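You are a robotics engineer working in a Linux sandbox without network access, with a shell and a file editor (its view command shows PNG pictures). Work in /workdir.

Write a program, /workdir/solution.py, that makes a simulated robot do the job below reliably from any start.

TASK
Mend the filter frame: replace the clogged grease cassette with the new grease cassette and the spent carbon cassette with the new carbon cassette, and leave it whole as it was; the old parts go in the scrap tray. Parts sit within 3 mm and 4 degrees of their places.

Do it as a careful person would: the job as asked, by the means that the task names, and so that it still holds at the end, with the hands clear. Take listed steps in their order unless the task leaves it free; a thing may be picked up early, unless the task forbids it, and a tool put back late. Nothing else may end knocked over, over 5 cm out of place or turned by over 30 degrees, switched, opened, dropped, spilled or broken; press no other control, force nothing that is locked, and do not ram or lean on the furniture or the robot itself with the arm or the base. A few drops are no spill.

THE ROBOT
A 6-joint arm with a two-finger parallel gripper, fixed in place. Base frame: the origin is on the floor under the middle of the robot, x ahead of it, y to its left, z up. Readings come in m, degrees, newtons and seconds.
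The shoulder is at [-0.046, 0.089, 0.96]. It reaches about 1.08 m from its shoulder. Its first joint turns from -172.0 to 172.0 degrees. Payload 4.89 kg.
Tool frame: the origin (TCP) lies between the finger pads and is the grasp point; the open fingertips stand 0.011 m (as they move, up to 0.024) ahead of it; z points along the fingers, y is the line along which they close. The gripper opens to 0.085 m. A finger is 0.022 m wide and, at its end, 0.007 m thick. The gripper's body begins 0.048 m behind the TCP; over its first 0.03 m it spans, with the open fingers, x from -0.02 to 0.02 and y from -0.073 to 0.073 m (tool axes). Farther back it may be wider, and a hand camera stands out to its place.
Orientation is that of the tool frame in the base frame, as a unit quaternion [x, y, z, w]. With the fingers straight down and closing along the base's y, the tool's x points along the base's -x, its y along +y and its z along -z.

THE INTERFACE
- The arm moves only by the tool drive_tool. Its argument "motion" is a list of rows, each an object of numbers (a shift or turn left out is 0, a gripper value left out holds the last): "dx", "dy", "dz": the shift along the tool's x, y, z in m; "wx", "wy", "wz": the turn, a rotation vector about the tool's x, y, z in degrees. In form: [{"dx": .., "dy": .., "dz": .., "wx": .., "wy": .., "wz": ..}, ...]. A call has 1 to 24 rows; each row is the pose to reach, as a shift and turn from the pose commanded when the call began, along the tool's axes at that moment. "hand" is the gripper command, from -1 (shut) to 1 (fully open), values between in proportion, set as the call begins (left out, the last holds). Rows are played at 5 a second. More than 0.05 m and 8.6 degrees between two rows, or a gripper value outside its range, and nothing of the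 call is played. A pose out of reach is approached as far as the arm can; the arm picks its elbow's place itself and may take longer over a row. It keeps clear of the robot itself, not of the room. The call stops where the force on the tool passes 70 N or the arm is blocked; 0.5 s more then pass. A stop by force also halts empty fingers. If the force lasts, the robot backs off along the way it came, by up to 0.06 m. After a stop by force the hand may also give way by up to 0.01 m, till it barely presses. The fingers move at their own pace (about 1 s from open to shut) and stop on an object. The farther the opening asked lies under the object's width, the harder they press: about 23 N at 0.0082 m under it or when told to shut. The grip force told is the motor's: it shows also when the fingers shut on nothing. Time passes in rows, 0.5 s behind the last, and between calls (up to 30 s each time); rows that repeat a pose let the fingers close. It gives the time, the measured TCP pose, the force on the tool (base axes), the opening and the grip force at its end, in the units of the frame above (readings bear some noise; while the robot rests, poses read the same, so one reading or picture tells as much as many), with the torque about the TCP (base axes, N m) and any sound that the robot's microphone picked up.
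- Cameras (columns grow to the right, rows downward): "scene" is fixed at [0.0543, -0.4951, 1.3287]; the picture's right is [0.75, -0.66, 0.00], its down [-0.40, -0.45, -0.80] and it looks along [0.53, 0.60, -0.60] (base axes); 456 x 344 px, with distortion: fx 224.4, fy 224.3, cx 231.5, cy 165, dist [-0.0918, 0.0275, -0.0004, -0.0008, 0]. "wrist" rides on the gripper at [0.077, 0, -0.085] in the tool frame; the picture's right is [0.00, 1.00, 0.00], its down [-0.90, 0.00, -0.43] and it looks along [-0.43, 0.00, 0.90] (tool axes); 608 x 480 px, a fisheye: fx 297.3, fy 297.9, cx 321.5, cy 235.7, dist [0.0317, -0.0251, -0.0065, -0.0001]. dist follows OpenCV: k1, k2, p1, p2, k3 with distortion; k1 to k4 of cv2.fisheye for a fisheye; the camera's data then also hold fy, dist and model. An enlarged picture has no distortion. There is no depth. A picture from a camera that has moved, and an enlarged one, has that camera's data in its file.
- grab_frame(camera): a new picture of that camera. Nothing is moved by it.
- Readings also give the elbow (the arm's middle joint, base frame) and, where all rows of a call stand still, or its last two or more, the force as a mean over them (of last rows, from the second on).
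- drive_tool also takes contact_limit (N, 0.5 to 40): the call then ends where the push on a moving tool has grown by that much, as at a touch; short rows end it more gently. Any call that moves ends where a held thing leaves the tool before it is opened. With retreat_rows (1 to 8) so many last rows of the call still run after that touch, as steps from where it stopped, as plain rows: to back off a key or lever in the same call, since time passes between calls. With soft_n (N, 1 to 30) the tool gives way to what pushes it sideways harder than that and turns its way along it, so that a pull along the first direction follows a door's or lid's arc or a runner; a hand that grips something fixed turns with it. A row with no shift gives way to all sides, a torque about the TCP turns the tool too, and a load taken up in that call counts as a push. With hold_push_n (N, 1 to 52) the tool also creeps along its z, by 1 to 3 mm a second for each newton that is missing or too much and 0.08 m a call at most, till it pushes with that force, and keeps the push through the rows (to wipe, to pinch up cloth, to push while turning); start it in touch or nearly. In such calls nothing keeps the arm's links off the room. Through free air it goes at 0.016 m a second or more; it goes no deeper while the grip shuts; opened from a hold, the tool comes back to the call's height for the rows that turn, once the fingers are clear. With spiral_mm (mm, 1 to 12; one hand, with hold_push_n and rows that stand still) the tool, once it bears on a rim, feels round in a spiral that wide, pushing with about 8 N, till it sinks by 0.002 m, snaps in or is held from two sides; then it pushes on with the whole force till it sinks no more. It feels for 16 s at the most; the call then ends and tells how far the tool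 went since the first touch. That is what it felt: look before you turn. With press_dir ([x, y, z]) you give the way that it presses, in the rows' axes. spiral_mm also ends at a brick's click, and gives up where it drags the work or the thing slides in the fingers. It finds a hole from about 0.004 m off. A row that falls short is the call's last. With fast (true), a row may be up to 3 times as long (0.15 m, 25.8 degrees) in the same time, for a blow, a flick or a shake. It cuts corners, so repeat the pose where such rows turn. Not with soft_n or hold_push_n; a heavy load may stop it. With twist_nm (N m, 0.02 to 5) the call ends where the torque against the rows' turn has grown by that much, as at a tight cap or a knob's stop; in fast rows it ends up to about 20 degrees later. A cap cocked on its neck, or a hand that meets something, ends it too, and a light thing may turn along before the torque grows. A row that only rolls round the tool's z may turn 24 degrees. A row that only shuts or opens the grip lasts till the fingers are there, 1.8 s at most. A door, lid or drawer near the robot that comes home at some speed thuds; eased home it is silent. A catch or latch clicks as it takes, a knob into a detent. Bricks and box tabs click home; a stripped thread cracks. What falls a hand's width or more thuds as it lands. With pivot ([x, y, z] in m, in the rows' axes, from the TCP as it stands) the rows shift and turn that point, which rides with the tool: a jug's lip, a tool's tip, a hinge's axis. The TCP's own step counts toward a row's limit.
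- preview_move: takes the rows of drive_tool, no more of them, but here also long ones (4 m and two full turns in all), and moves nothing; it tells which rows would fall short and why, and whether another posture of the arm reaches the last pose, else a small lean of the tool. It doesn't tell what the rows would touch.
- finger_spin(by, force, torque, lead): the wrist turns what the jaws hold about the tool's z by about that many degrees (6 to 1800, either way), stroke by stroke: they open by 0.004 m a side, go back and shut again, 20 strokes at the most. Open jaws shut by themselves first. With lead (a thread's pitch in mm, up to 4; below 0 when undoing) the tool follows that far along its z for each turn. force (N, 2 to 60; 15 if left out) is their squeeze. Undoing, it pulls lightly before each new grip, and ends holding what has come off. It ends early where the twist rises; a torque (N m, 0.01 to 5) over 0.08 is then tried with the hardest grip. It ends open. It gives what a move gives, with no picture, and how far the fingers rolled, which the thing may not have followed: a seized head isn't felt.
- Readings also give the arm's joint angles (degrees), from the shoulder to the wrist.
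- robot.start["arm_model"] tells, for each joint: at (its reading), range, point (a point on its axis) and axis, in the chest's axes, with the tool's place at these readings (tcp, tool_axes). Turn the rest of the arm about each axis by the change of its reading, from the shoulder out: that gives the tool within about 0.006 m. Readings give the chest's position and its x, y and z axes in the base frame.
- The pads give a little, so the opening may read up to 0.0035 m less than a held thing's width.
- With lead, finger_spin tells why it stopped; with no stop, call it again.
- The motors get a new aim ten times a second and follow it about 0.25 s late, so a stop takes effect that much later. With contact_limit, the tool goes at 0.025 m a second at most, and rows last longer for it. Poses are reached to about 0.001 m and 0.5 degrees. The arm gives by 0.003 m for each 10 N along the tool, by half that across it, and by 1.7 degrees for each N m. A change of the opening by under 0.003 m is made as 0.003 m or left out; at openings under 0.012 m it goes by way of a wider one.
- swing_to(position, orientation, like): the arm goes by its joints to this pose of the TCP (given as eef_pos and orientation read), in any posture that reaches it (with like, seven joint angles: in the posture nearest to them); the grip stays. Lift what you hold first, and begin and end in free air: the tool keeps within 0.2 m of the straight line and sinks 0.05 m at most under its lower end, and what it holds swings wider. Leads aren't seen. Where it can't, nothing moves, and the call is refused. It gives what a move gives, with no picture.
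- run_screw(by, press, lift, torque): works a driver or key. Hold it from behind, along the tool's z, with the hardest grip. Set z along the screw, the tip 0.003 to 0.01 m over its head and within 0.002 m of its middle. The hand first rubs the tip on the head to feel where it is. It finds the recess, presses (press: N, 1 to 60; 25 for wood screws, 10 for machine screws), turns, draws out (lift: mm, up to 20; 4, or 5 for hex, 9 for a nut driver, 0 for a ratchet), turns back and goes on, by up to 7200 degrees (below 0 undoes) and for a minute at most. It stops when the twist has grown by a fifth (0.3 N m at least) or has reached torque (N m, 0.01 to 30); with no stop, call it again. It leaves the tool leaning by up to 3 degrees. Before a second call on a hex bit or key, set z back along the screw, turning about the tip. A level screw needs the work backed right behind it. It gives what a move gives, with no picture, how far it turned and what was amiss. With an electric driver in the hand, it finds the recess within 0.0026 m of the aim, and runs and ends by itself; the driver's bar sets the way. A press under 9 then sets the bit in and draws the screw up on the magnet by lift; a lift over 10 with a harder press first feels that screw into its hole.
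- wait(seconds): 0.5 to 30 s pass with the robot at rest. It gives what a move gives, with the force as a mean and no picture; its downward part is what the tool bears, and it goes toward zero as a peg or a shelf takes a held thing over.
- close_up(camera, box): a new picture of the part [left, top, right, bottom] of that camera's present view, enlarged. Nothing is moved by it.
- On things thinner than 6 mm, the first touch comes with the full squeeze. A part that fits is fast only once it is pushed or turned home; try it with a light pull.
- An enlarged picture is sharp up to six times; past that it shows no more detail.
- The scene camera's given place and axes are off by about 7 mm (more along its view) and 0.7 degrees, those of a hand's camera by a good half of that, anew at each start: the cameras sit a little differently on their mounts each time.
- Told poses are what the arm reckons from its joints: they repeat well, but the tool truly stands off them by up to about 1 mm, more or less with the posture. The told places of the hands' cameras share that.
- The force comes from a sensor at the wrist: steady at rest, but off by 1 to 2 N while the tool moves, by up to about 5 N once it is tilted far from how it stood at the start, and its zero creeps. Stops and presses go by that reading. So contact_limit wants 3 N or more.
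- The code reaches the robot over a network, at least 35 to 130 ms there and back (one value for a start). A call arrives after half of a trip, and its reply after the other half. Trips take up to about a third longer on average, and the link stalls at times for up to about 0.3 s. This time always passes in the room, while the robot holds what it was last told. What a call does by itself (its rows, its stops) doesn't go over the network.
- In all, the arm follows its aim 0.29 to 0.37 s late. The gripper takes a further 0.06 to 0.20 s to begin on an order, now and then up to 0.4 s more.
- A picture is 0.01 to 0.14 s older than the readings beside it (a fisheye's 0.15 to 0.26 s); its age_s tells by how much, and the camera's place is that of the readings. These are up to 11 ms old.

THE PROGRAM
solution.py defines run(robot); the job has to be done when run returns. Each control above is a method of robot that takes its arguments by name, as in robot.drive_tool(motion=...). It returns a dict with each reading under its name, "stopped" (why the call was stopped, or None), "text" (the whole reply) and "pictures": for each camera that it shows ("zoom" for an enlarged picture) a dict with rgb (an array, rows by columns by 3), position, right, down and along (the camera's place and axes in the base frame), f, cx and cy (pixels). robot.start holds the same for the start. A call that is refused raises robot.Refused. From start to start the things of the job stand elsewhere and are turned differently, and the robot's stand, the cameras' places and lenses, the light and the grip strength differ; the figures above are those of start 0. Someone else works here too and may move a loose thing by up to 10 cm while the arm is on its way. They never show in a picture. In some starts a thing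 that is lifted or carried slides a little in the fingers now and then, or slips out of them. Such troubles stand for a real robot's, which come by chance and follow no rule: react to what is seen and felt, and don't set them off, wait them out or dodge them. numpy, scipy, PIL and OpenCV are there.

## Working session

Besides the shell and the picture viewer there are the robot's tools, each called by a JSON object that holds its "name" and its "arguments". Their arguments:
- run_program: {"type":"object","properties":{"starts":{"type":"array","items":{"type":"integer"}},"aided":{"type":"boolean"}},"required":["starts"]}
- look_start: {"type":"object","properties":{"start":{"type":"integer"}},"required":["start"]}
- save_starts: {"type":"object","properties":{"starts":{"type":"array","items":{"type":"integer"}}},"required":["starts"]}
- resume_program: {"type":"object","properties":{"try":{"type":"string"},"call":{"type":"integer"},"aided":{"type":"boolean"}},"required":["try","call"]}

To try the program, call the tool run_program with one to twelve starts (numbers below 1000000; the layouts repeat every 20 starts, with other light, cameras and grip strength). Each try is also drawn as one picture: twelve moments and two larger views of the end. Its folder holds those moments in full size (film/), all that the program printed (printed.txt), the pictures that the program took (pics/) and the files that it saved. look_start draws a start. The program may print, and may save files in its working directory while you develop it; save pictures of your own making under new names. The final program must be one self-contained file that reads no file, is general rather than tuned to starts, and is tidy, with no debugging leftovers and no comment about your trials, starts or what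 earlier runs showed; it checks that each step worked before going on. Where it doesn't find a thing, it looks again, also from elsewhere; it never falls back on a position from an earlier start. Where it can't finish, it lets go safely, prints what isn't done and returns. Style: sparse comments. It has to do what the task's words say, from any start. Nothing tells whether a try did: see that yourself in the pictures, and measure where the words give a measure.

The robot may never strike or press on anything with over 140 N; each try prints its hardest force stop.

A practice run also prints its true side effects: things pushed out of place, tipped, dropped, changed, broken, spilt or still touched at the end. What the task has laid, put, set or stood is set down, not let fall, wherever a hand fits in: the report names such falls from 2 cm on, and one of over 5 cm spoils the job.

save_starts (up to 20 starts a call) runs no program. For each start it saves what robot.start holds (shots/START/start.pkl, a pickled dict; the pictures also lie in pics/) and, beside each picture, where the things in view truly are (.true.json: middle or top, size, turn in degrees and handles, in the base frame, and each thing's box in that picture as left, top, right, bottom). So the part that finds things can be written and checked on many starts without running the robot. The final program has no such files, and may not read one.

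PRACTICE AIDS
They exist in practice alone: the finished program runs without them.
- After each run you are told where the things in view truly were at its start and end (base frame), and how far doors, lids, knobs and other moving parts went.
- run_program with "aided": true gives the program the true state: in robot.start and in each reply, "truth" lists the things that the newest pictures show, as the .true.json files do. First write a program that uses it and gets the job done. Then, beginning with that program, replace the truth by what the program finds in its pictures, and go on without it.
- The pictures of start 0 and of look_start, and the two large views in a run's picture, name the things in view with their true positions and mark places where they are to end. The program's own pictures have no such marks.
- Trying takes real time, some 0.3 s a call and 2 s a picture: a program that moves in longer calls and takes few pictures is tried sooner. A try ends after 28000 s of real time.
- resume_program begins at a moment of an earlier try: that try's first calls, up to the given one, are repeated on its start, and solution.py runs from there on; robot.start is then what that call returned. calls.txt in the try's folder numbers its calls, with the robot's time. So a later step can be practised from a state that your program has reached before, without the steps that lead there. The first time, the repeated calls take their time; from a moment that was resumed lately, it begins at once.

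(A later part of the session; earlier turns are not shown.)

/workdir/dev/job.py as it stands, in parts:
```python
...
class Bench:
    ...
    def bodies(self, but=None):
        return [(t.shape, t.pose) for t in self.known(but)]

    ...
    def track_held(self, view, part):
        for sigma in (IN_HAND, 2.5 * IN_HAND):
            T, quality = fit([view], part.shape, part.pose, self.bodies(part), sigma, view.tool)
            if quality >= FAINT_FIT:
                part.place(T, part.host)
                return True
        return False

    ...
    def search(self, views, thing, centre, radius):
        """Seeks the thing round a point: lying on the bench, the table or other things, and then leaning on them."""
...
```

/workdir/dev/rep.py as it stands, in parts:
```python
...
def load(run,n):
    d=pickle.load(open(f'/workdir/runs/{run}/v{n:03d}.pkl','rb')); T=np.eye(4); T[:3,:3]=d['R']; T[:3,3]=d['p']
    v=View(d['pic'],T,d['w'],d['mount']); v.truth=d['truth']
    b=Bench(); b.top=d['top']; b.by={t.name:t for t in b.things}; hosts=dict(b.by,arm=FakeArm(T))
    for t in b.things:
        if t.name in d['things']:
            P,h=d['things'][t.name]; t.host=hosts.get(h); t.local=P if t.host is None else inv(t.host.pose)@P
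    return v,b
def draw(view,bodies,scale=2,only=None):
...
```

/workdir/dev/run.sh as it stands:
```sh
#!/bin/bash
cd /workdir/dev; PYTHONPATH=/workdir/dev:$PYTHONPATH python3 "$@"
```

```bash
cd /workdir/runs; python3 ../dev/summ.py 024; tail -42 024_start20/log.txt | grep -v drive | cut -c1-170
```

```text
024_start20 END real 1322 s cpu 445 s Fmax 2 fifr=0.75 H:re=0.51 H:gr=0.53 sctr=0.63 H:spca=0.58 spca=0.62 H:clgr=0.57
    8:L246 lost track clogged grease 0.37; 8:L279 NOTFOUND clogged grease; 8:L327 NOTFOUND clogged grease; 8:L333 NOTFOUND clogged grease; 8:L334 Unfinished can't find the clogged grease
024_start21 END real 1340 s cpu 446 s Fmax 10 fifr=0.71 H:re=0.48 H:gr=0.53 sctr=0.62 H:spca=0.51 spca=0.61 H:clgr=0.50
    3:L95 Setback won't come free; 8:L272 lost track clogged grease 0.3; 8:L279 NOTFOUND clogged grease; 8:L285 NOTFOUND clogged grease; 8:L291 NOTFOUND clogged grease; 8:L292 Unfinished can't find the clogged grease
024_start23 END real 827 s cpu 39 s Fmax 23 fifr=0.58 H:re=0.35 re=0.65 H:gr=0.52 gr=0.65 sctr=0.70 H:spca=0.63 spca=0.67 H:clgr=0.65 clgr=0.49 negr=0.83 H:negr=0.76 neca=0.73 H:neca=0.63
    4:L124 Setback slipped out of the fingers; 6:L196 Setback slipped out of the fingers; I9; I10; 11:L396 Setback slipped out of the fingers; I11; I12; 12:L497 Setback doesn't sit in its seat; I12; I13; I14
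024_start24 END real 1625 s cpu 442 s Fmax 3 fifr=0.62 H:re=0.32 H:gr=0.54 sctr=0.63 H:spca=0.50 spca=0.56 H:clgr=0.59 clgr=0.38 negr=0.75 H:negr=0.73 neca=0.72 H:neca=0.53 gr=0.61 re=0.56
    8:L293 lost track clogged grease 0.35; I9; 10:L379 Setback wasn't caught by its handle; 10:L417 NOTFOUND new carbon; 10:L447 NOTFOUND new carbon; I10; 11:L518 Setback slipped out of the fingers; I11; I12; I13; I14; 18:L747 lost track clogged grease 0.35
024_start27 END real 1279 s cpu 214 s Fmax 23 fifr=0.75 H:re=0.50 H:gr=0.59 sctr=0.65 H:spca=0.64 spca=0.60 H:clgr=0.60 clgr=0.42 negr=0.81 H:negr=0.74 neca=0.72 H:neca=0.61 gr=0.68 re=0.69
    8:L310 lost track clogged grease 0.42; I9; 10:L395 Setback wasn't caught by its handle; 10:L427 NOTFOUND new carbon; 10:L478 lost track new carbon 0.27; I10; 10:L528 Setback doesn't sit in its seat; I10; I11; I12; I13; I14
024_start29 END real 1355 s cpu 446 s Fmax 10 fifr=0.71 H:re=0.42 H:gr=0.55 sctr=0.60 H:spca=0.50 spca=0.59 H:clgr=0.52
    4:L116 Setback won't come free; 8:L272 lost track clogged grease 0.31; 8:L279 NOTFOUND clogged grease; 8:L326 NOTFOUND clogged grease; 8:L332 NOTFOUND clogged grease; 8:L333 Unfinished can't find the clogged grease
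024_start31 END real 1195 s cpu 182 s Fmax 2 fifr=0.71 H:re=0.44 H:gr=0.61 sctr=0.68 H:spca=0.63 spca=0.55 H:clgr=0.53 clgr=0.42 negr=0.79 H:negr=0.76 neca=0.71 H:neca=0.56 gr=0.71 re=0.56
    8:L241 lost track clogged grease 0.39; I9; I10; I11; 11:L394 Setback doesn't sit in its seat; I11; I12; I13; 13:L509 thud; 13:L510 Setback slipped out of the fingers; I13; I14; 14:L601 thud; 14:L602 Setback slipped out of the fingers; I14; 18:L734 lost track clogged grease 0.4
024_start32 END real 679 s cpu 28 s Fmax 4 fifr=0.68 H:re=0.28 H:gr=0.52 sctr=0.64 H:spca=0.41 spca=0.56 H:clgr=0.60 clgr=0.46 negr=0.80 H:negr=0.78 neca=0.75 H:neca=0.60 gr=0.59 re=0.64
    I9; I10; I11; I12; I13; I14
      cand q 0.34/0.34 [796.5 545.9 757.5 y-2.22 p0.04 r-0.07]
      cand q 0.37/0.37 [797.4 546.0 756.2 y-2.25 p-0.18 r-0.15]
      cand q 0.37/0.37 [797.9 546.0 755.6 y-2.23 p-0.34 r-0.12]
      cand q 0.37/0.37 [797.6 546.0 755.9 y-2.23 p-0.20 r-0.10]
      cand q 0.37/0.37 [797.9 546.0 755.6 y-2.24 p-0.32 r-0.13]
      cand q 0.37/0.37 [797.9 546.0 755.6 y-2.23 p-0.34 r-0.12]
      cand q 0.37/0.37 [797.5 545.7 756.0 y-2.11 p-0.18 r0.03]
      cand q 0.37/0.37 [797.7 546.0 755.8 y-2.23 p-0.29 r-0.13]
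      cand q 0.37/0.37 [798.0 546.1 755.4 y-2.23 p-0.36 r-0.12]
      cand q 0.36/0.36 [797.4 546.1 756.3 y-2.36 p-0.14 r-0.32]
      cand q 0.37/0.37 [797.9 546.1 755.6 y-2.23 p-0.33 r-0.13]
      cand q 0.37/0.37 [797.9 546.1 755.6 y-2.30 p-0.37 r-0.24]
      cand q 0.37/0.37 [797.9 546.0 755.5 y-2.23 p-0.34 r-0.12]
      cand q 0.37/0.37 [797.5 546.0 756.1 y-2.24 p-0.24 r-0.15]
      cand q 0.37/0.37 [797.9 546.0 755.6 y-2.22 p-0.33 r-0.11]
      cand q 0.37/0.37 [797.9 546.0 755.6 y-2.16 p-0.37 r-0.01]
      cand q 0.37/0.37 [797.9 546.0 755.6 y-2.23 p-0.34 r-0.12]
      cand q 0.34/0.34 [797.2 545.9 756.6 y-1.85 p-0.18 r0.46]
      cand q 0.37/0.37 [797.9 546.0 755.6 y-2.22 p-0.33 r-0.12]
      cand q 0.37/0.37 [797.8 546.0 755.7 y-2.22 p-0.32 r-0.11]
      cand q 0.37/0.37 [798.2 546.2 755.3 y-2.36 p-0.49 r-0.32]
      cand q 0.37/0.37 [797.9 546.1 755.5 y-2.24 p-0.34 r-0.14]
      cand q 0.37/0.37 [797.7 546.1 756.0 y-2.33 p-0.32 r-0.27]
      cand q 0.37/0.37 [797.9 546.0 755.6 y-2.23 p-0.34 r-0.12]
      cand q 0.37/0.37 [797.6 545.9 756.0 y-2.13 p-0.30 r0.02]
      cand q 0.37/0.37 [797.9 546.0 755.6 y-2.23 p-0.34 r-0.11]
      cand q 0.34/0.34 [796.9 545.8 757.0 y-1.99 p-0.08 r0.30]
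      cand q 0.37/0.37 [797.9 546.0 755.6 y-2.23 p-0.33 r-0.13]
      cand q 0.37/0.37 [797.7 546.0 755.8 y-2.21 p-0.29 r-0.09]
    search clogged grease cassette False [798.7 546.0 756.3 y-2.22 p0.16 r-0.04] TRUE [0.798, 0.546] y-2.0 tilt 0 z0.756 163.0s
    #151 picture v033 [585.6 425.2 1203.5 y179.89 p-0.34 r179.89]
    #153 picture v034 [586.1 545.1 1202.6 y179.89 p-0.11 r-179.89]
    > search clogged grease cassette
    search clogged grease cassette False [798.7 546.0 756.3 y-2.22 p0.16 r-0.04] TRUE [0.798, 0.546] y-2.0 tilt 0 z0.756 160.3s
    !! Unfinished can't find the clogged grease cassette
  !! Unfinished can't find the clogged grease cassette
> let_go
END real 1322 s cpu 445 s
```

```bash
cd /workdir/runs; sed -n '362,452p' 024_start24/log.txt | grep -v "cand" | cut -c1-190; sed -n '380,396p' 024_start27/log.txt | cut -c1-190
```

```text
  track filter frame True [631.1 291.4 752.0 y9.68 p0.01 r-0.12] TRUE [0.649, 0.294] y10.0 tilt 0 z0.752 0.2s
  fit white q 0.65 d [-0.   0.  -2.  -0.7 -0.1  0.1] [631.0 291.1 754.1 y9.70 p0.06 r-0.74]
  GAP new grease cassette True [-0.2 -0.3 -1.9 y0.02 p0.04 r-0.62]
STEP 10 call 173
> lay_in new carbon cassette
  #176 drive 18 {'hand': -0.2} t 380.6 [0.6411, 0.2936, 0.8983] F [0.2, 0.2, 0.2] T [-0.05, 0.01, 0.03] w 0.034 0.0  
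  #177 picture v037 [641.1 293.6 898.3 y-170.13 p0.10 r-179.88]
  fit white q 0.75 d [ 0.3 -0.2 -0.1  0.2  0.1 -0. ] [631.4 291.3 751.9 y9.65 p0.13 r0.09]
  track filter frame True [631.4 291.3 751.9 y9.65 p0.13 r0.09] TRUE [0.649, 0.294] y10.0 tilt 0 z0.752 0.2s
  > fetch new carbon cassette
    #180 drive 6 {'hand': -0.2} t 383.3 [0.6416, 0.2935, 0.8827] F [0.2, 0.4, 0.4] T [-0.06, 0.01, 0.04] w 0.034 0.1  
    #181 picture v038 [641.6 293.5 882.7 y-170.13 p0.10 r-179.88]
    fit white q 0.76 d [-0.  -0.3  0.2  0.1  0.   0.1] [631.4 291.1 752.1 y9.75 p0.17 r0.20]
    track filter frame True [631.4 291.1 752.1 y9.75 p0.17 r0.20] TRUE [0.649, 0.294] y10.0 tilt 0 z0.752 0.2s
    #184 drive 3  t 385.3 [0.6415, 0.2924, 0.8431] F [0.1, 0.3, 0.5] T [-0.04, 0.0, 0.04] w 0.034 0.0  
    #185 drive 10 {'contact_limit': 6} t 388.3 [0.6417, 0.2926, 0.798] F [-0.1, 0.8, 0.4] T [-0.11, -0.03, 0.04] w 0.034 0.0  
    #186 drive 1 {'hand': -1.0} t 389.7 [0.6418, 0.2926, 0.798] F [0.4, 0.7, -0.1] T [-0.1, 0.05, 0.04] w 0.0 21.5  
    !! Setback wasn't caught by its handle
  !! Setback wasn't caught by its handle
> let_go
  #187 drive 1 {'hand': -0.2} t 391.3 [0.6417, 0.2926, 0.798] F [0.4, 0.7, 0.3] T [-0.09, 0.04, 0.04] w 0.034 0.0  
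  #188 drive 11  t 394.3 [0.6412, 0.2926, 0.9325] F [0.5, 0.6, -0.5] T [-0.1, 0.05, 0.02] w 0.034 0.0  
> hunt
  #189 drive 9 {'hand': 1.0} t 397.6 [0.5415, 0.2428, 0.9519] F [0.6, 0.7, 0.0] T [-0.08, 0.07, 0.03] w 0.0852 0.0  
  #190 picture v039 [541.5 242.8 951.9 y-179.77 p0.11 r-179.89]
  #191 drive 8 {'hand': 1.0} t 400.2 [0.5415, 0.3427, 0.9522] F [0.0, 0.0, 0.0] T [-0.02, -0.03, 0.03] w 0.0852 0.1  
  #192 picture v040 [541.5 342.7 952.2 y-179.77 p0.11 r-180.00]
  > search new carbon cassette
  search new carbon cassette False [641.8 292.8 761.1 y9.75 p0.17 r0.20] TRUE [0.827, -0.038] y-9.0 tilt 0 z0.752 41.9s
  #193 drive 11 {'hand': 1.0} t 433.3 [0.5412, 0.1927, 1.0323] F [0.5, 0.8, 0.1] T [-0.11, 0.08, 0.02] w 0.0852 0.1  
  #194 picture v041 [541.2 192.7 1032.3 y-144.83 p0.07 r-179.86]
  #195 drive 15 {'hand': 1.0} t 437.3 [0.5408, 0.3929, 1.032] F [0.1, 0.0, 0.2] T [0.0, 0.0, 0.02] w 0.0852 0.0  
  #196 picture v042 [540.8 392.9 1032.0 y144.98 p0.15 r179.71]
  > search new carbon cassette
  search new carbon cassette False [641.8 292.8 761.1 y9.75 p0.17 r0.20] TRUE [0.827, -0.038] y-9.0 tilt 0 z0.752 41.7s
  #197 drive 12 {'hand': 1.0} t 470.6 [0.5013, 0.232, 1.2021] F [0.5, 1.1, -0.3] T [-0.17, 0.06, 0.0] w 0.0852 0.0  
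  #198 picture v043 [501.3 232.0 1202.1 y-179.89 p0.11 r-179.77]
  #199 drive 9 {'hand': 1.0} t 473.3 [0.5013, 0.3531, 1.2022] F [0.5, 0.4, 0.1] T [-0.06, 0.04, 0.01] w 0.0852 0.0  
  #200 picture v044 [501.3 353.1 1202.2 y-179.89 p0.11 r-179.77]
  > search new carbon cassette
  GAP new grease cassette True [0.5 -1.1 -3.7 y-0.02 p-0.67 r-1.27]
STEP 10 call 174
> lay_in new carbon cassette
  #177 drive 17 {'hand': -0.2} t 374.1 [0.6586, 0.1979, 0.898] F [-0.8, 0.1, -0.3] T [-0.02, -0.11, -0.01] w 0.034 0.1  
  #178 picture v037 [658.6 197.9 898.0 y176.10 p0.00 r-179.89]
  fit white q 0.82 d [-0.   0.9  0.5  0.1  0.1  0. ] [647.8 199.7 752.6 y-3.60 p0.03 r0.10]
  track filter frame True [647.8 199.7 752.6 y-3.60 p0.03 r0.10] TRUE [0.664, 0.199] y-3.0 tilt 0 z0.752 0.2s
  > fetch new carbon cassette
    #181 drive 6 {'hand': -0.2} t 376.4 [0.6592, 0.1986, 0.8835] F [-0.5, -0.1, 1.1] T [0.01, -0.09, 0.03] w 0.034 0.1  
    #182 picture v038 [659.2 198.6 883.5 y176.10 p0.00 r-179.89]
    fit white q 0.79 d [-0.   0.1 -0.1  0.1  0.   0. ] [647.8 199.8 752.4 y-3.58 p0.05 r0.15]
    track filter frame True [647.8 199.8 752.4 y-3.58 p0.05 r0.15] TRUE [0.664, 0.199] y-3.0 tilt 0 z0.752 0.2s
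    #185 drive 4  t 378.2 [0.6583, 0.1987, 0.8432] F [-0.5, 0.3, 0.6] T [-0.05, -0.08, 0.02] w 0.034 0.0  
    #186 drive 10 {'contact_limit': 6} t 381.1 [0.658, 0.1986, 0.7981] F [-0.2, -0.1, 0.3] T [0.02, -0.04, 0.04] w 0.034 0.1  
    #187 drive 1 {'hand': -1.0} t 382.6 [0.658, 0.1986, 0.7981] F [-0.4, 0.0, 0.3] T [0.01, -0.07, 0.04] w 0.0 20.9  
    !! Setback wasn't caught by its handle
  !! Setback wasn't caught by its handle
```

```bash
cd /workdir/runs; sed -n '474,508p' 024_start23/log.txt | grep -v "cand\|^ *fit.*white" | cut -c1-175; echo; sed -n '505,534p' 024_start27/log.txt | grep -v "cand\|^ *fit.*white"| cut -c1-175; echo;  sed -n '374,402p' 024_start31/log.txt | grep -v "cand\|^ *fit.*white"| cut -c1-175
```

```text
    #292 drive 16  t 492.1 [0.7572, 0.1486, 0.8473] F [0.4, 0.4, -1.2] T [-0.09, 0.06, 0.02] w 0.0099 22.7  
    #293 picture v056 [757.2 148.6 847.3 y-177.50 p-1.29 r-178.42]
    fit blue q 0.61 d [-0.  -0.2  0.5 -0.1 -0.5 -0.1] [756.6 147.5 819.1 y2.49 p0.82 r-1.66]
    track_held right grid True [756.6 147.5 819.1 y2.49 p0.82 r-1.66] TRUE [0.756, 0.148] y3.0 tilt 2 z0.816 0.1s
    track filter frame True [743.2 212.4 752.9 y2.61 p-0.08 r0.01] TRUE [0.758, 0.214] y3.0 tilt 0 z0.752 0.2s
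    #294 drive 9 {'contact_limit': 5} t 495.0 [0.7577, 0.1487, 0.8095] F [0.8, 1.3, -0.2] T [-0.17, 0.11, 0.03] w 0.0099 22.4  
    #295 drive 21 {'contact_limit': 8} t 499.9 [0.7575, 0.1482, 0.7982] F [0.4, 0.5, -0.5] T [-0.09, 0.02, 0.01] w 0.0099 22.5  
    #296 drive 6 {'contact_limit': 8} t 501.4 [0.7577, 0.1482, 0.7979] F [0.5, 0.6, 0.9] T [-0.11, -0.02, -0.01] w 0.0099 23.4  stopped in row 5: the force on the tool changed
    GAP right grid True [0.9 -0.0 -0.2 y-0.12 p-0.05 r0.02]
  #297 picture v057 [757.7 148.2 797.9 y-177.48 p-0.34 r179.88]
  track filter frame True [743.3 212.3 753.0 y2.65 p-0.29 r0.15] TRUE [0.758, 0.214] y3.0 tilt 0 z0.752 0.1s
  fit blue q 0.75 d [-0.1  0.2  0.6 -0.  -0.1  0.1] [757.4 148.1 770.3 y2.55 p-0.22 r0.00]
  GAP right grid True [0.8 0.2 0.4 y-0.10 p0.08 r-0.15]
  > release filter frame
    #298 drive 1 {'hand': -0.2} t 502.9 [0.7576, 0.1482, 0.7979] F [0.3, 0.4, 0.1] T [-0.05, 0.03, -0.01] w 0.034 0.1  
    #299 drive 11  t 505.8 [0.7573, 0.148, 0.8829] F [0.7, 1.0, -0.4] T [-0.15, 0.08, 0.0] w 0.034 0.0  
  #300 picture v058 [757.3 148.0 882.9 y-177.48 p-0.34 r179.88]
  track filter frame True [743.0 212.3 752.9 y2.62 p-0.16 r0.08] TRUE [0.758, 0.214] y3.0 tilt 0 z0.752 0.2s
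  fit blue q 0.72 d [-0.1 -0.4  0.7 -0.5 -1.9 -0.2] [757.2 147.6 770.3 y2.29 p-1.86 r-0.55]
  GAP right grid False [0.8 -0.3 0.5 y-0.33 p-1.71 r-0.63]
  !! Setback doesn't sit in its seat
> let_go
  #301 drive 1 {'hand': -0.2} t 507.0 [0.7573, 0.148, 0.8828] F [0.6, 1.1, -0.3] T [-0.15, 0.08, 0.0] w 0.034 0.0  
  #302 drive 6  t 508.9 [0.7572, 0.148, 0.9329] F [0.5, 1.2, -0.3] T [-0.18, 0.06, -0.01] w 0.034 0.0  
> hunt
  #303 drive 8 {'hand': 1.0} t 511.7 [0.6568, 0.098, 0.9524] F [0.3, 1.5, 0.3] T [-0.21, 0.03, -0.02] w 0.0853 0.1  
  #304 picture v059 [656.8 98.0 952.4 y179.89 p-0.00 r179.89]
  #305 drive 8 {'hand': 1.0} t 514.1 [0.6568, 0.1979, 0.953] F [0.1, 1.4, 0.2] T [-0.21, 0.01, 0.01] w 0.0853 0.0  
  #306 picture v060 [656.8 197.9 953.0 y-180.00 p0.00 r179.89]
  > search right grid

    #220 drive 5  t 490.8 [0.8298, -0.1259, 0.8239] F [-0.4, -0.1, -1.2] T [0.0, -0.08, -0.01] w 0.01 27.1  
  #221 drive 16  t 494.7 [0.6593, -0.1126, 0.8402] F [-0.1, 0.2, -0.9] T [-0.02, -0.02, 0.02] w 0.01 26.8  
  > insert new carbon cassette
    #222 drive 13  t 498.0 [0.6597, 0.1993, 0.8566] F [-0.5, 0.0, -1.0] T [-0.01, -0.09, 0.01] w 0.01 26.4  
    #223 picture v048 [659.7 199.3 856.6 y176.31 p-1.80 r-178.80]
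    fit black q 0.61 d [ 0.7  0.6  0.   0.4 -0.  -0.3] [658.6 198.8 819.7 y-4.00 p1.82 r-1.01]
    track_held new carbon cassette True [658.6 198.8 819.7 y-4.00 p1.82 r-1.01] TRUE [0.659, 0.199] y176.0 tilt 2 z0.815 0.1s
    #224 drive 9 {'contact_limit': 5} t 500.8 [0.6591, 0.1987, 0.8182] F [-0.4, 0.4, -0.6] T [-0.04, -0.06, 0.02] w 0.01 26.7  
    #225 drive 22 {'contact_limit': 8} t 505.9 [0.658, 0.1983, 0.8067] F [-0.3, 0.2, -0.7] T [-0.03, -0.05, 0.02] w 0.01 27.0  
    #226 drive 10 {'contact_limit': 8} t 508.2 [0.6586, 0.1984, 0.7979] F [-0.5, 0.2, 1.0] T [-0.08, -0.12, 0.01] w 0.01 27.5  stopped in row 9: the force on the tool changed 
    GAP new carbon cassette True [0.4 -0.1 -0.4 y0.06 p-0.08 r-0.05]
  #227 picture v049 [658.6 198.4 797.9 y176.79 p0.00 r180.00]
  track filter frame True [648.1 199.2 752.6 y-3.58 p0.02 r0.34] TRUE [0.664, 0.199] y-3.0 tilt 0 z0.752 0.1s
  fit black q 0.08 d [-0.6  0.2  3.6 -1.5  0.2 -0.1] [658.1 198.8 764.6 y-3.62 p0.23 r-1.27]
  > release filter frame
    #228 drive 1 {'hand': -0.2} t 509.8 [0.6586, 0.1984, 0.7979] F [-0.7, 0.2, 0.7] T [-0.03, -0.11, 0.01] w 0.0345 0.1  
    #229 drive 11  t 512.7 [0.6581, 0.1984, 0.8825] F [-0.5, 0.4, -0.1] T [-0.06, -0.08, -0.01] w 0.0345 0.1  
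  #230 picture v050 [658.1 198.4 882.5 y176.79 p0.00 r180.00]
  track filter frame True [647.8 199.4 752.7 y-3.56 p0.03 r0.24] TRUE [0.664, 0.199] y-3.0 tilt 0 z0.752 0.2s
  fit black q 0.61 d [-1.2  1.2  4.9 -2.3 -0.1 -0.1] [657.3 200.1 766.0 y-3.59 p-0.02 r-2.23]
  GAP new carbon cassette False [-1.1 1.3 4.3 y-0.03 p-0.06 r-2.47]
  !! Setback doesn't sit in its seat
> let_go
  #231 drive 1 {'hand': -0.2} t 514.0 [0.6581, 0.1983, 0.8825] F [-0.4, 0.5, 0.1] T [-0.08, -0.06, -0.01] w 0.0345 0.1  
  #232 drive 6  t 515.9 [0.6582, 0.1986, 0.9323] F [-0.5, 0.1, 0.6] T [-0.04, -0.07, 0.01] w 0.0345 0.1  
> hunt
  #233 drive 8 {'hand': 1.0} t 519.0 [0.5574, 0.15, 0.9523] F [-0.5, 0.2, 0.9] T [-0.02, -0.06, 0.01] w 0.0853 0.0  
  #234 picture v051 [557.4 150.0 952.3 y-179.89 p-0.11 r180.00]

    track_held left grid True [668.9 283.5 817.0 y-5.57 p1.47 r1.72] TRUE [0.669, 0.284] y-5.0 tilt 2 z0.814 0.1s
    track filter frame True [652.9 218.7 751.9 y-5.24 p-0.01 r-0.02] TRUE [0.669, 0.218] y-5.0 tilt 0 z0.752 0.2s
    #215 drive 9 {'contact_limit': 5} t 419.4 [0.6687, 0.2822, 0.8086] F [0.1, 0.3, 0.0] T [-0.06, 0.01, 0.0] w 0.0101 31.5  
    #216 drive 21 {'contact_limit': 8} t 424.4 [0.6689, 0.2823, 0.7977] F [-0.3, 0.0, 0.5] T [0.06, -0.05, 0.01] w 0.0101 32.0  
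    #217 drive 6 {'contact_limit': 8} t 425.8 [0.6691, 0.2823, 0.7974] F [0.2, 0.2, 1.5] T [0.09, -0.05, -0.02] w 0.0101 31.6  stopped in row 4: the force on the tool changed 
    GAP left grid True [0.5 -0.2 0.1 y0.11 p-0.09 r0.10]
  #218 picture v045 [669.1 282.3 797.4 y174.84 p0.24 r-179.78]
  track filter frame True [652.8 218.9 752.2 y-5.28 p-0.06 r-0.14] TRUE [0.669, 0.218] y-5.0 tilt 0 z0.752 0.1s
  fit blue q 0.69 d [-0.3  0.1  0.4 -0.1  0.1 -0.2] [669.5 282.3 769.3 y-5.29 p-0.04 r-0.05]
  GAP left grid True [0.3 -0.4 0.3 y-0.01 p0.02 r0.10]
  > release filter frame
    #219 drive 1 {'hand': -0.2} t 427.5 [0.6689, 0.2823, 0.7972] F [-0.5, 0.1, 0.4] T [0.0, -0.06, -0.01] w 0.034 0.0  
    #220 drive 11  t 430.4 [0.6689, 0.282, 0.8822] F [-0.4, -0.5, -0.4] T [0.08, -0.05, 0.01] w 0.034 0.0  
  #221 picture v046 [668.9 282.0 882.2 y174.84 p0.24 r-179.67]
  track filter frame True [652.6 218.9 751.7 y-5.23 p-0.05 r-0.07] TRUE [0.669, 0.218] y-5.0 tilt 0 z0.752 0.2s
  fit blue q 0.73 d [-0.1  0.2  0.8  0.1 -1.5 -0.2] [669.4 282.3 769.3 y-5.23 p-1.57 r0.27]
  GAP left grid False [0.5 -0.3 0.7 y-0.01 p-1.52 r0.34]
  !! Setback doesn't sit in its seat
> let_go
  #222 drive 1 {'hand': -0.2} t 431.9 [0.6689, 0.2821, 0.8821] F [-0.4, -0.5, -0.2] T [0.07, -0.05, 0.0] w 0.034 0.1  
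  #223 drive 6  t 433.9 [0.669, 0.2822, 0.9321] F [-0.4, 0.1, -0.2] T [-0.02, -0.02, -0.01] w 0.034 0.1  
> hunt
  #224 drive 8 {'hand': 1.0} t 437.1 [0.5693, 0.233, 0.9521] F [0.1, 0.0, 0.1] T [0.01, 0.04, 0.0] w 0.0851 0.1  
  #225 picture v047 [569.3 233.0 952.1 y179.77 p-0.11 r-179.77]
  #226 drive 8 {'hand': 1.0} t 439.5 [0.5692, 0.3328, 0.9519] F [-0.3, -0.5, -0.4] T [0.06, -0.03, 0.0] w 0.0851 0.1  
  #227 picture v048 [569.2 332.8 951.9 y179.77 p-0.23 r-179.77]
```

```bash
cd /workdir/runs; sed -n '90,101p' 024_start21/log.txt | grep drive | cut -c1-175; sed -n '110,122p' 024_start29/log.txt | grep drive | cut -c1-175; grep -h -B2 "track_held.*retainer" 024*/log.txt | grep "fit red" | cut -c1-90 | sort | head -8; for d in 024*; do grep -B2 "track_held.*retainer" $d/log.txt | grep -B1 "q 0.[23]" | grep picture | sed "s/^/$d/" | cut -c1-100; done
```

```text
    #27 drive 4  t 57.6 [0.667, 0.2472, 0.8634] F [0.6, -0.3, 0.4] T [0.04, 0.09, 0.02] w 0.0337 0.1  
    #28 drive 10 {'contact_limit': 6} t 60.5 [0.6664, 0.2479, 0.8182] F [1.0, -0.1, 0.6] T [0.01, 0.13, 0.02] w 0.0337 0.0  
    #29 drive 1 {'hand': -1.0} t 62.1 [0.6675, 0.2479, 0.8185] F [3.6, 0.1, 0.8] T [-0.01, 0.15, 0.0] w 0.0119 37.6  
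    #30 drive 4  t 63.6 [0.6663, 0.2478, 0.8349] F [-0.7, -1.8, -7.9] T [-0.06, 0.14, 0.11] w 0.0119 37.7  
  #31 drive 14 {'contact_limit': 4} t 64.8 [0.6668, 0.2479, 0.8334] F [1.3, 1.1, -10.0] T [-0.09, 0.14, -0.04] w 0.0119 37.9  stopped in row 3: the force on the tool changed b
  #32 drive 14 {'contact_limit': 4} t 65.9 [0.6669, 0.2477, 0.8327] F [1.3, 0.0, -8.7] T [-0.01, 0.12, 0.03] w 0.0119 37.6  stopped in row 3: the force on the tool changed by 
  #33 drive 14 {'contact_limit': 4} t 67.0 [0.6664, 0.2479, 0.8319] F [0.7, 1.3, -9.7] T [-0.12, 0.07, -0.02] w 0.0119 38.0  stopped in row 3: the force on the tool changed by
  #34 drive 13 {'contact_limit': 4} t 68.2 [0.6667, 0.2478, 0.8307] F [0.8, -1.0, -8.1] T [0.01, 0.13, 0.02] w 0.0119 38.1  stopped in row 3: the force on the tool changed by 
    #46 drive 4  t 93.7 [0.8109, 0.2671, 0.8639] F [-0.5, -0.2, 0.0] T [0.02, -0.07, -0.01] w 0.0343 0.0  
    #47 drive 10 {'contact_limit': 6} t 96.6 [0.8109, 0.2672, 0.8193] F [-0.1, -0.6, 0.4] T [0.08, -0.01, 0.0] w 0.0343 0.0  
    #48 drive 1 {'hand': -1.0} t 98.1 [0.8108, 0.2673, 0.8195] F [-0.3, -0.2, 1.7] T [0.01, 0.1, -0.03] w 0.0119 42.0 pop 
    #49 drive 7  t 100.2 [0.8108, 0.2672, 0.8351] F [-0.4, -1.3, -10.1] T [0.37, -0.11, -0.06] w 0.0119 42.0 snap 
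  #50 drive 14 {'contact_limit': 4} t 101.4 [0.8108, 0.2676, 0.8337] F [0.7, 0.4, -9.2] T [0.33, -0.02, 0.02] w 0.0119 41.9  stopped in row 3: the force on the tool changed by
  #51 drive 14 {'contact_limit': 4} t 102.5 [0.8105, 0.2677, 0.832] F [0.4, 0.3, -9.0] T [0.2, -0.04, 0.01] w 0.0119 42.0  stopped in row 3: the force on the tool changed by a
  #52 drive 13 {'contact_limit': 4} t 103.7 [0.8107, 0.2677, 0.8301] F [-0.3, 0.5, -9.8] T [0.3, -0.12, 0.0] w 0.0119 41.9  stopped in row 3: the force on the tool changed by 
  #53 drive 13 {'contact_limit': 4} t 104.8 [0.8106, 0.2674, 0.8296] F [0.1, -0.2, -9.7] T [0.4, -0.03, 0.03] w 0.0119 41.6  stopped in row 3: the force on the tool changed by
    fit red q 0.43 d [ 0.7 -1.6 -1.1 -0.   0.4 -0.2] [730.7 147.3 810.3 y6.57 p0.42 r-0.00
    fit red q 0.46 d [-0.8 -0.4 -0.2 -0.2  0.1  0.2] [642.2 226.8 809.9 y9.72 p0.16 r-0.20
    fit red q 0.49 d [-0.8 -0.6 -0.5 -0.2  0.2  0.1] [620.3 355.1 814.1 y9.70 p-0.02 r-0.1
    fit red q 0.50 d [-0.1 -0.3 -0.4  0.8 -0.2  0. ] [652.7 263.8 829.8 y-3.49 p-0.19 r0.9
    fit red q 0.51 d [-0.1  0.3  0.2 -0.2 -0.   0.4] [714.9 278.7 814.8 y6.74 p-0.15 r0.20
    fit red q 0.53 d [ 0.4  1.4  0.6  0.6 -0.6  0.5] [739.9 278.6 815.5 y3.12 p-0.52 r0.70
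    fit red q 0.54 d [ 0.6  0.3  2.8 -1.4  0.3 -0.2] [648.4 154.5 818.0 y-5.51 p0.14 r-1.1
    fit red q 0.55 d [-0.4 -0.2 -0.6  0.6  0.1  0.2] [642.8 134.8 811.2 y-3.18 p0.16 r0.75
024_start23  #34 picture v012 [490.8 -606.5 907.9 y89.84 p0.24 r-179.76]
024_start24  #34 picture v012 [453.9 -387.6 847.4 y90.00 p0.00 r179.84]
024_start32  #34 picture v012 [491.7 -605.1 907.4 y90.00 p0.00 r179.84]
```

```bash
cd /workdir/dev; cat > /tmp/a.py <<'EOF'
from rep import *
ims=[]
for run in ('024_start32','024_start24'):
    v,b=load(run,12); p=b.retainers[0]; b.track_held(v,p)
    ims.append(draw(v,b.bodies(),2,p.shape)[250:800,200:1100])
cv2.imwrite('/tmp/a.png',np.vstack(ims))
EOF
./run.sh /tmp/a.py; grep -A3 "picture v012" ../runs/024_start32/log.txt | cut -c1-160
```

```text
  #34 picture v012 [491.7 -605.1 907.4 y90.00 p0.00 r179.84]
  fit red q 0.28 d [ 0.1 -0.7 -7.5  0.6  0.2 -0. ] [491.9 -606.1 855.1 y0.04 p-0.03 r0.54]
  track_held right retainer True [491.9 -606.1 855.1 y0.04 p-0.03 r0.54] TRUE [0.492, -0.606] y0.0 tilt 1 z0.854 0.1s
  #35 drive 15 {'contact_limit': 5} t 80.2 [0.4922, -0.6042, 0.8108] F [-0.4, 0.2, 0.2] T [-0.03, -0.05, 0.02] w 0.012 29.5  
```

View /tmp/a.png

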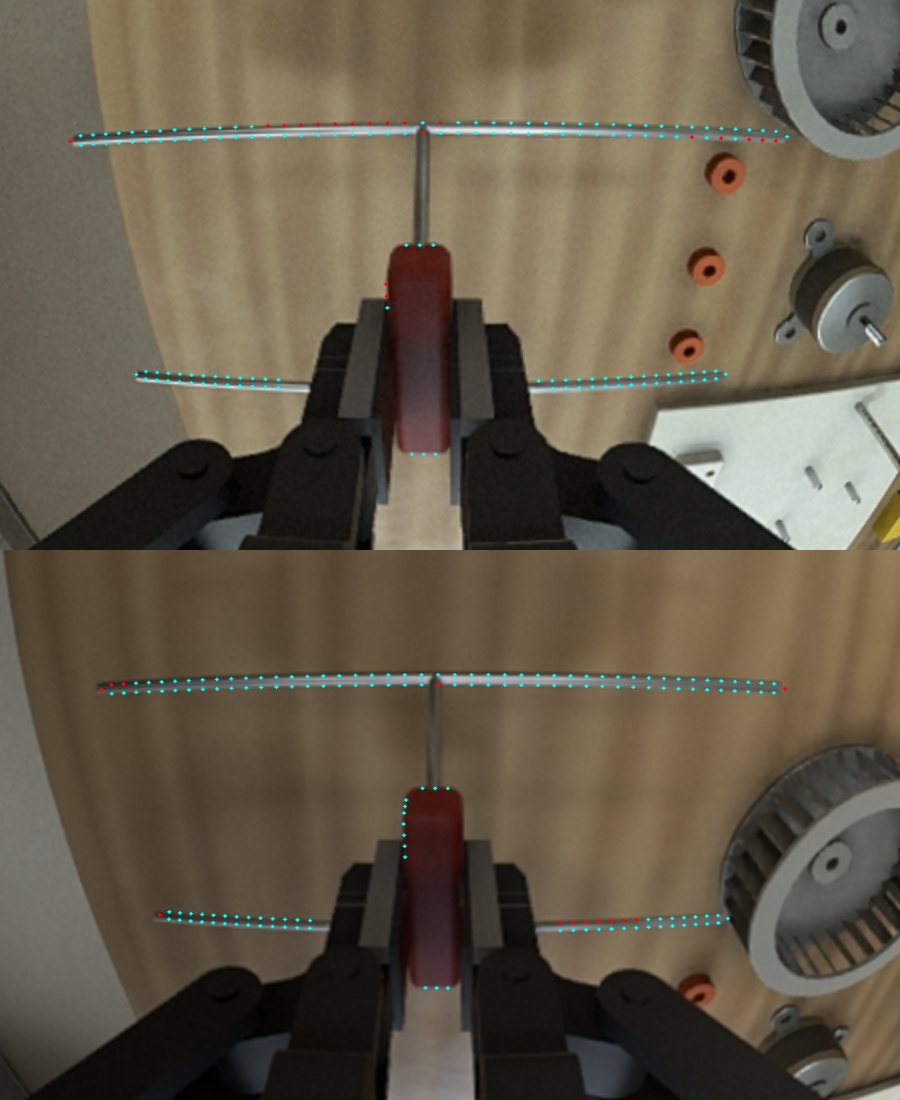

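```bash
cd /workdir/dev; python3 - <<'EOF'
import glob,re
for d in sorted(glob.glob('/workdir/runs/02[124]_*')):
    L=open(d+'/log.txt').read().split('\n'); step=0; out=[]; seen=set(); gaps=[]
    for n,l in enumerate(L):
        if l.startswith('STEP'): step=int(l.split()[1])
        if 'track_held' in l and step in (3,4) and step not in seen:
            seen.add(step); out.append(re.search(r'd \[(.*?)\]',L[n-1])[1].split()[2])
        if 'GAP' in l and 'fit' in L[n-1] and 'q 0.' in L[n-1] and step>8:
            x=[float(a.lstrip('ypr')) for a in re.search(r'\[(.*?)\]',l)[1].split()]
            hx,hy={'grid':(69,55),'cass':(75,120),'reta':(92,40)}[l.split()[-8][:4]]
            held='w 0.034' not in ''.join(L[n-6:n])
            if held: gaps.append('%d:%.1f'%(step,x[2]+hx*abs(x[4])/57+hy*abs(x[5])/57))
    print(d[-11:],out,*gaps)
EOF
```

```text
/021_start2 ['-4.8', '-0.2']
/021_start4 ['-3.3', '0.1']Traceback (most recent call last):
  File "<stdin>", line 10, in <module>
KeyError: '[3.'
```

```bash
cd /workdir/dev; cat > gaps.py <<'EOF'
import glob,re,sys
for d in sorted(glob.glob('/workdir/runs/%s_*'%sys.argv[1])):
    L=open(d+'/log.txt').read().split('\n'); step=0; out=[]; seen=set(); gaps=[]
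    for n,l in enumerate(L):
        if l.startswith('STEP'): step=int(l.split()[1])
        if 'track_held' in l and step in (3,4) and step not in seen:
            seen.add(step); out.append(re.search(r'd \[(.*?)\]',L[n-1])[1].split()[2])
        if 'GAP' in l and step>8 and step<15 and ('fit' in L[n-1] or 'drive' in L[n-1]):
            x=[float(a.lstrip('ypr')) for a in re.search(r'\[(.*?)\]',l)[1].split()]
            hx,hy=(69,55) if 'grid' in l else (92,40) if 'retainer' in l else (75,120)
            held='w 0.03' not in ''.join(L[n-6:n])
            gaps.append('%s%.1f'%(' %d:'%step if 'drive' in L[n-1] else '/h' if held else '/r',x[2]+hx*abs(x[4])/57+hy*abs(x[5])/57))
    print(d[-11:],*out,''.join(gaps))
EOF
python3 gaps.py '02[124]'
```

```text
/021_start2 -4.8 -0.2 
/021_start4 -3.3 0.1 Traceback (most recent call last):
  File "/workdir/dev/gaps.py", line 12, in <module>
    gaps.append('%s%.1f'%(' %d:'%step if 'drive' in L[n-1] else '/h' if held else '/r',x[2]+hx*abs(x[4])/57+hy*abs(x[5])/57))
                                                                                       ~^^^
IndexError: list index out of range
```

```bash
cd /workdir/dev; python3 gaps.py '02[24]'
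```

```text
022_start10 -0.5 0.2  9:0.0/h0.3/r-0.2 10:0.2/h6.1/r6.4 11:0.3/h0.5/r0.3 12:0.9/h0.5/r0.2 13:-0.9 14:0.4
/022_start2 1.3 -3.9 
/022_start4 2.4 -1. 
/022_start6 0.2 0.8  9:0.0/h0.3/r-0.2 10:0.5/h8.1/r6.8 11:0.6/h0.4/r0.1 12:0.6/h0.6/r-0.3 13:0.2 14:-0.4
024_start20 -1.4 -5.4 
024_start21 -0.9 -1.5 
024_start23 -7.3 1.1  9:0.1/h0.0/r0.0 10:1.0/r7.2 11:0.3/h0.5/r0.1 12:-0.1/h0.6/r3.2 12:1.1/h0.8/r0.2 13:-1.6 14:-2.3
024_start24 -6.7 -1.1  9:0.5/r-0.5 10:0.5/r7.2 11:0.7/h0.9/r1.6 12:0.6/h0.4/r0.4 13:-0.8 14:-0.1
024_start27 0.2 -1.3  9:0.4/h0.7/r-0.1 10:-0.2/r9.6 10:0.1 11:0.0/h0.3/r2.0 12:0.3/h1.3/r2.4 13:-2.0 14:-2.5
024_start29 -0.7 1.8 
024_start31 -0. -1.4  9:0.6/h0.1/r-0.4 10:0.5/r6.8 11:0.3/h0.4/r2.9 11:0.4/h0.6/r0.2 12:0.3/h0.8/r0.0 13:-0.2 14:-0.7
024_start32 -7.5 -0.5  9:-0.2/h-0.0/r-0.3 10:0.1/r6.7 11:0.6/h0.6/r2.3 12:0.3/h0.7/r1.4 13:-0.1 14:-1.3
```

```bash
cd /workdir/runs; python3 - <<'EOF'
import glob,re
for d in sorted(glob.glob('/workdir/runs/024_*')):
    L=open(d+'/log.txt').read().split('\n'); step=0; out=[]
    for n,l in enumerate(L):
        if l.startswith('STEP'): step=int(l.split()[1])
        if 'track_held' in l:
            x=[float(a) for a in re.search(r'd \[(.*?)\]',L[n-1])[1].split()]
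            if max(map(abs,x))>2.5: out.append(f'{step}:{x}')
        if 'hand\': -1.0' in l and step in (3,4): out.append('G'+l.split(' w ')[1].strip()+'>'+L[n+1].split(' w ')[1].strip()[6:])
    print(d[-11:],*out)
EOF
sed -n '116,124p' 024_start23/log.txt | grep drive | cut -c1-200
```

```text
024_start20 G0.012 26.5>26.6 pop G0.012 26.6 pop>27.1 4:[0.0, -0.4, -5.4, 1.0, 0.1, 0.2] 8:[0.2, 0.3, -7.0, 0.4, 0.2, 0.2]
024_start21 G0.0119 37.6> 37.7 G0.0116 37.8> 37.5 pop G0.0119 38.1> 37.9 pop
024_start23 G0.012 23.4>22.8 pop 3:[0.1, 0.1, -7.3, 0.8, 0.2, 0.2] G0.012 22.7>23.1 pop G0.0116 23.4> 23.1
024_start24 G0.0116 27.6 pop> 28.4 3:[0.2, -0.4, -6.7, 0.2, -0.7, 0.3] G0.012 27.5>28.3 pop 11:[-0.2, -0.5, -4.0, -0.2, 0.3, 0.2]
024_start27 G0.012 26.8 pop>26.5 G0.012 26.5 pop>26.8
024_start29 G0.0119 41.7> 41.7 pop G0.0119 42.0 pop> 42.0 snap G0.0119 41.6> 41.6 pop
024_start31 G0.0115 32.0> 31.0 pop G0.0115 32.0> 31.9 pop 14:[0.6, 0.3, 2.8, -1.4, 0.3, -0.2]
024_start32 G0.012 29.8>29.7 pop 3:[0.1, -0.7, -7.5, 0.6, 0.2, -0.0] G0.012 29.8>29.7 pop 5:[-0.8, 0.5, -6.6, 0.1, -0.1, -0.2] 11:[-0.5, -0.4, -3.8, -0.3, -0.8, -0.1]
    #46 drive 3  t 93.8 [0.7393, 0.2767, 0.8641] F [0.7, -0.3, 0.4] T [0.05, 0.11, 0.0] w 0.034 0.0  
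    #47 drive 10 {'contact_limit': 6} t 96.6 [0.7403, 0.2769, 0.8188] F [0.6, -0.5, 0.5] T [0.06, 0.1, 0.0] w 0.034 0.0  
    #48 drive 1 {'hand': -1.0} t 98.1 [0.7398, 0.2769, 0.819] F [-1.8, -0.6, 0.6] T [0.04, 0.13, 0.02] w 0.012 22.7  
    #49 drive 4  t 99.6 [0.7402, 0.2769, 0.835] F [0.7, -0.2, 0.2] T [0.04, 0.08, 0.03] w 0.012 23.1 pop 
    #50 drive 5  t 101.2 [0.7403, 0.2768, 0.854] F [0.8, -0.5, -0.7] T [0.05, 0.1, -0.01] w 0.012 22.6  
  #51 drive 20  t 105.1 [0.7415, -0.2455, 0.8614] F [1.2, 0.6, 0.1] T [-0.1, 0.18, 0.01] w 0.0 18.3  stopped in row 17: the held thing left the tool; the commanded pose is now the measured one
```

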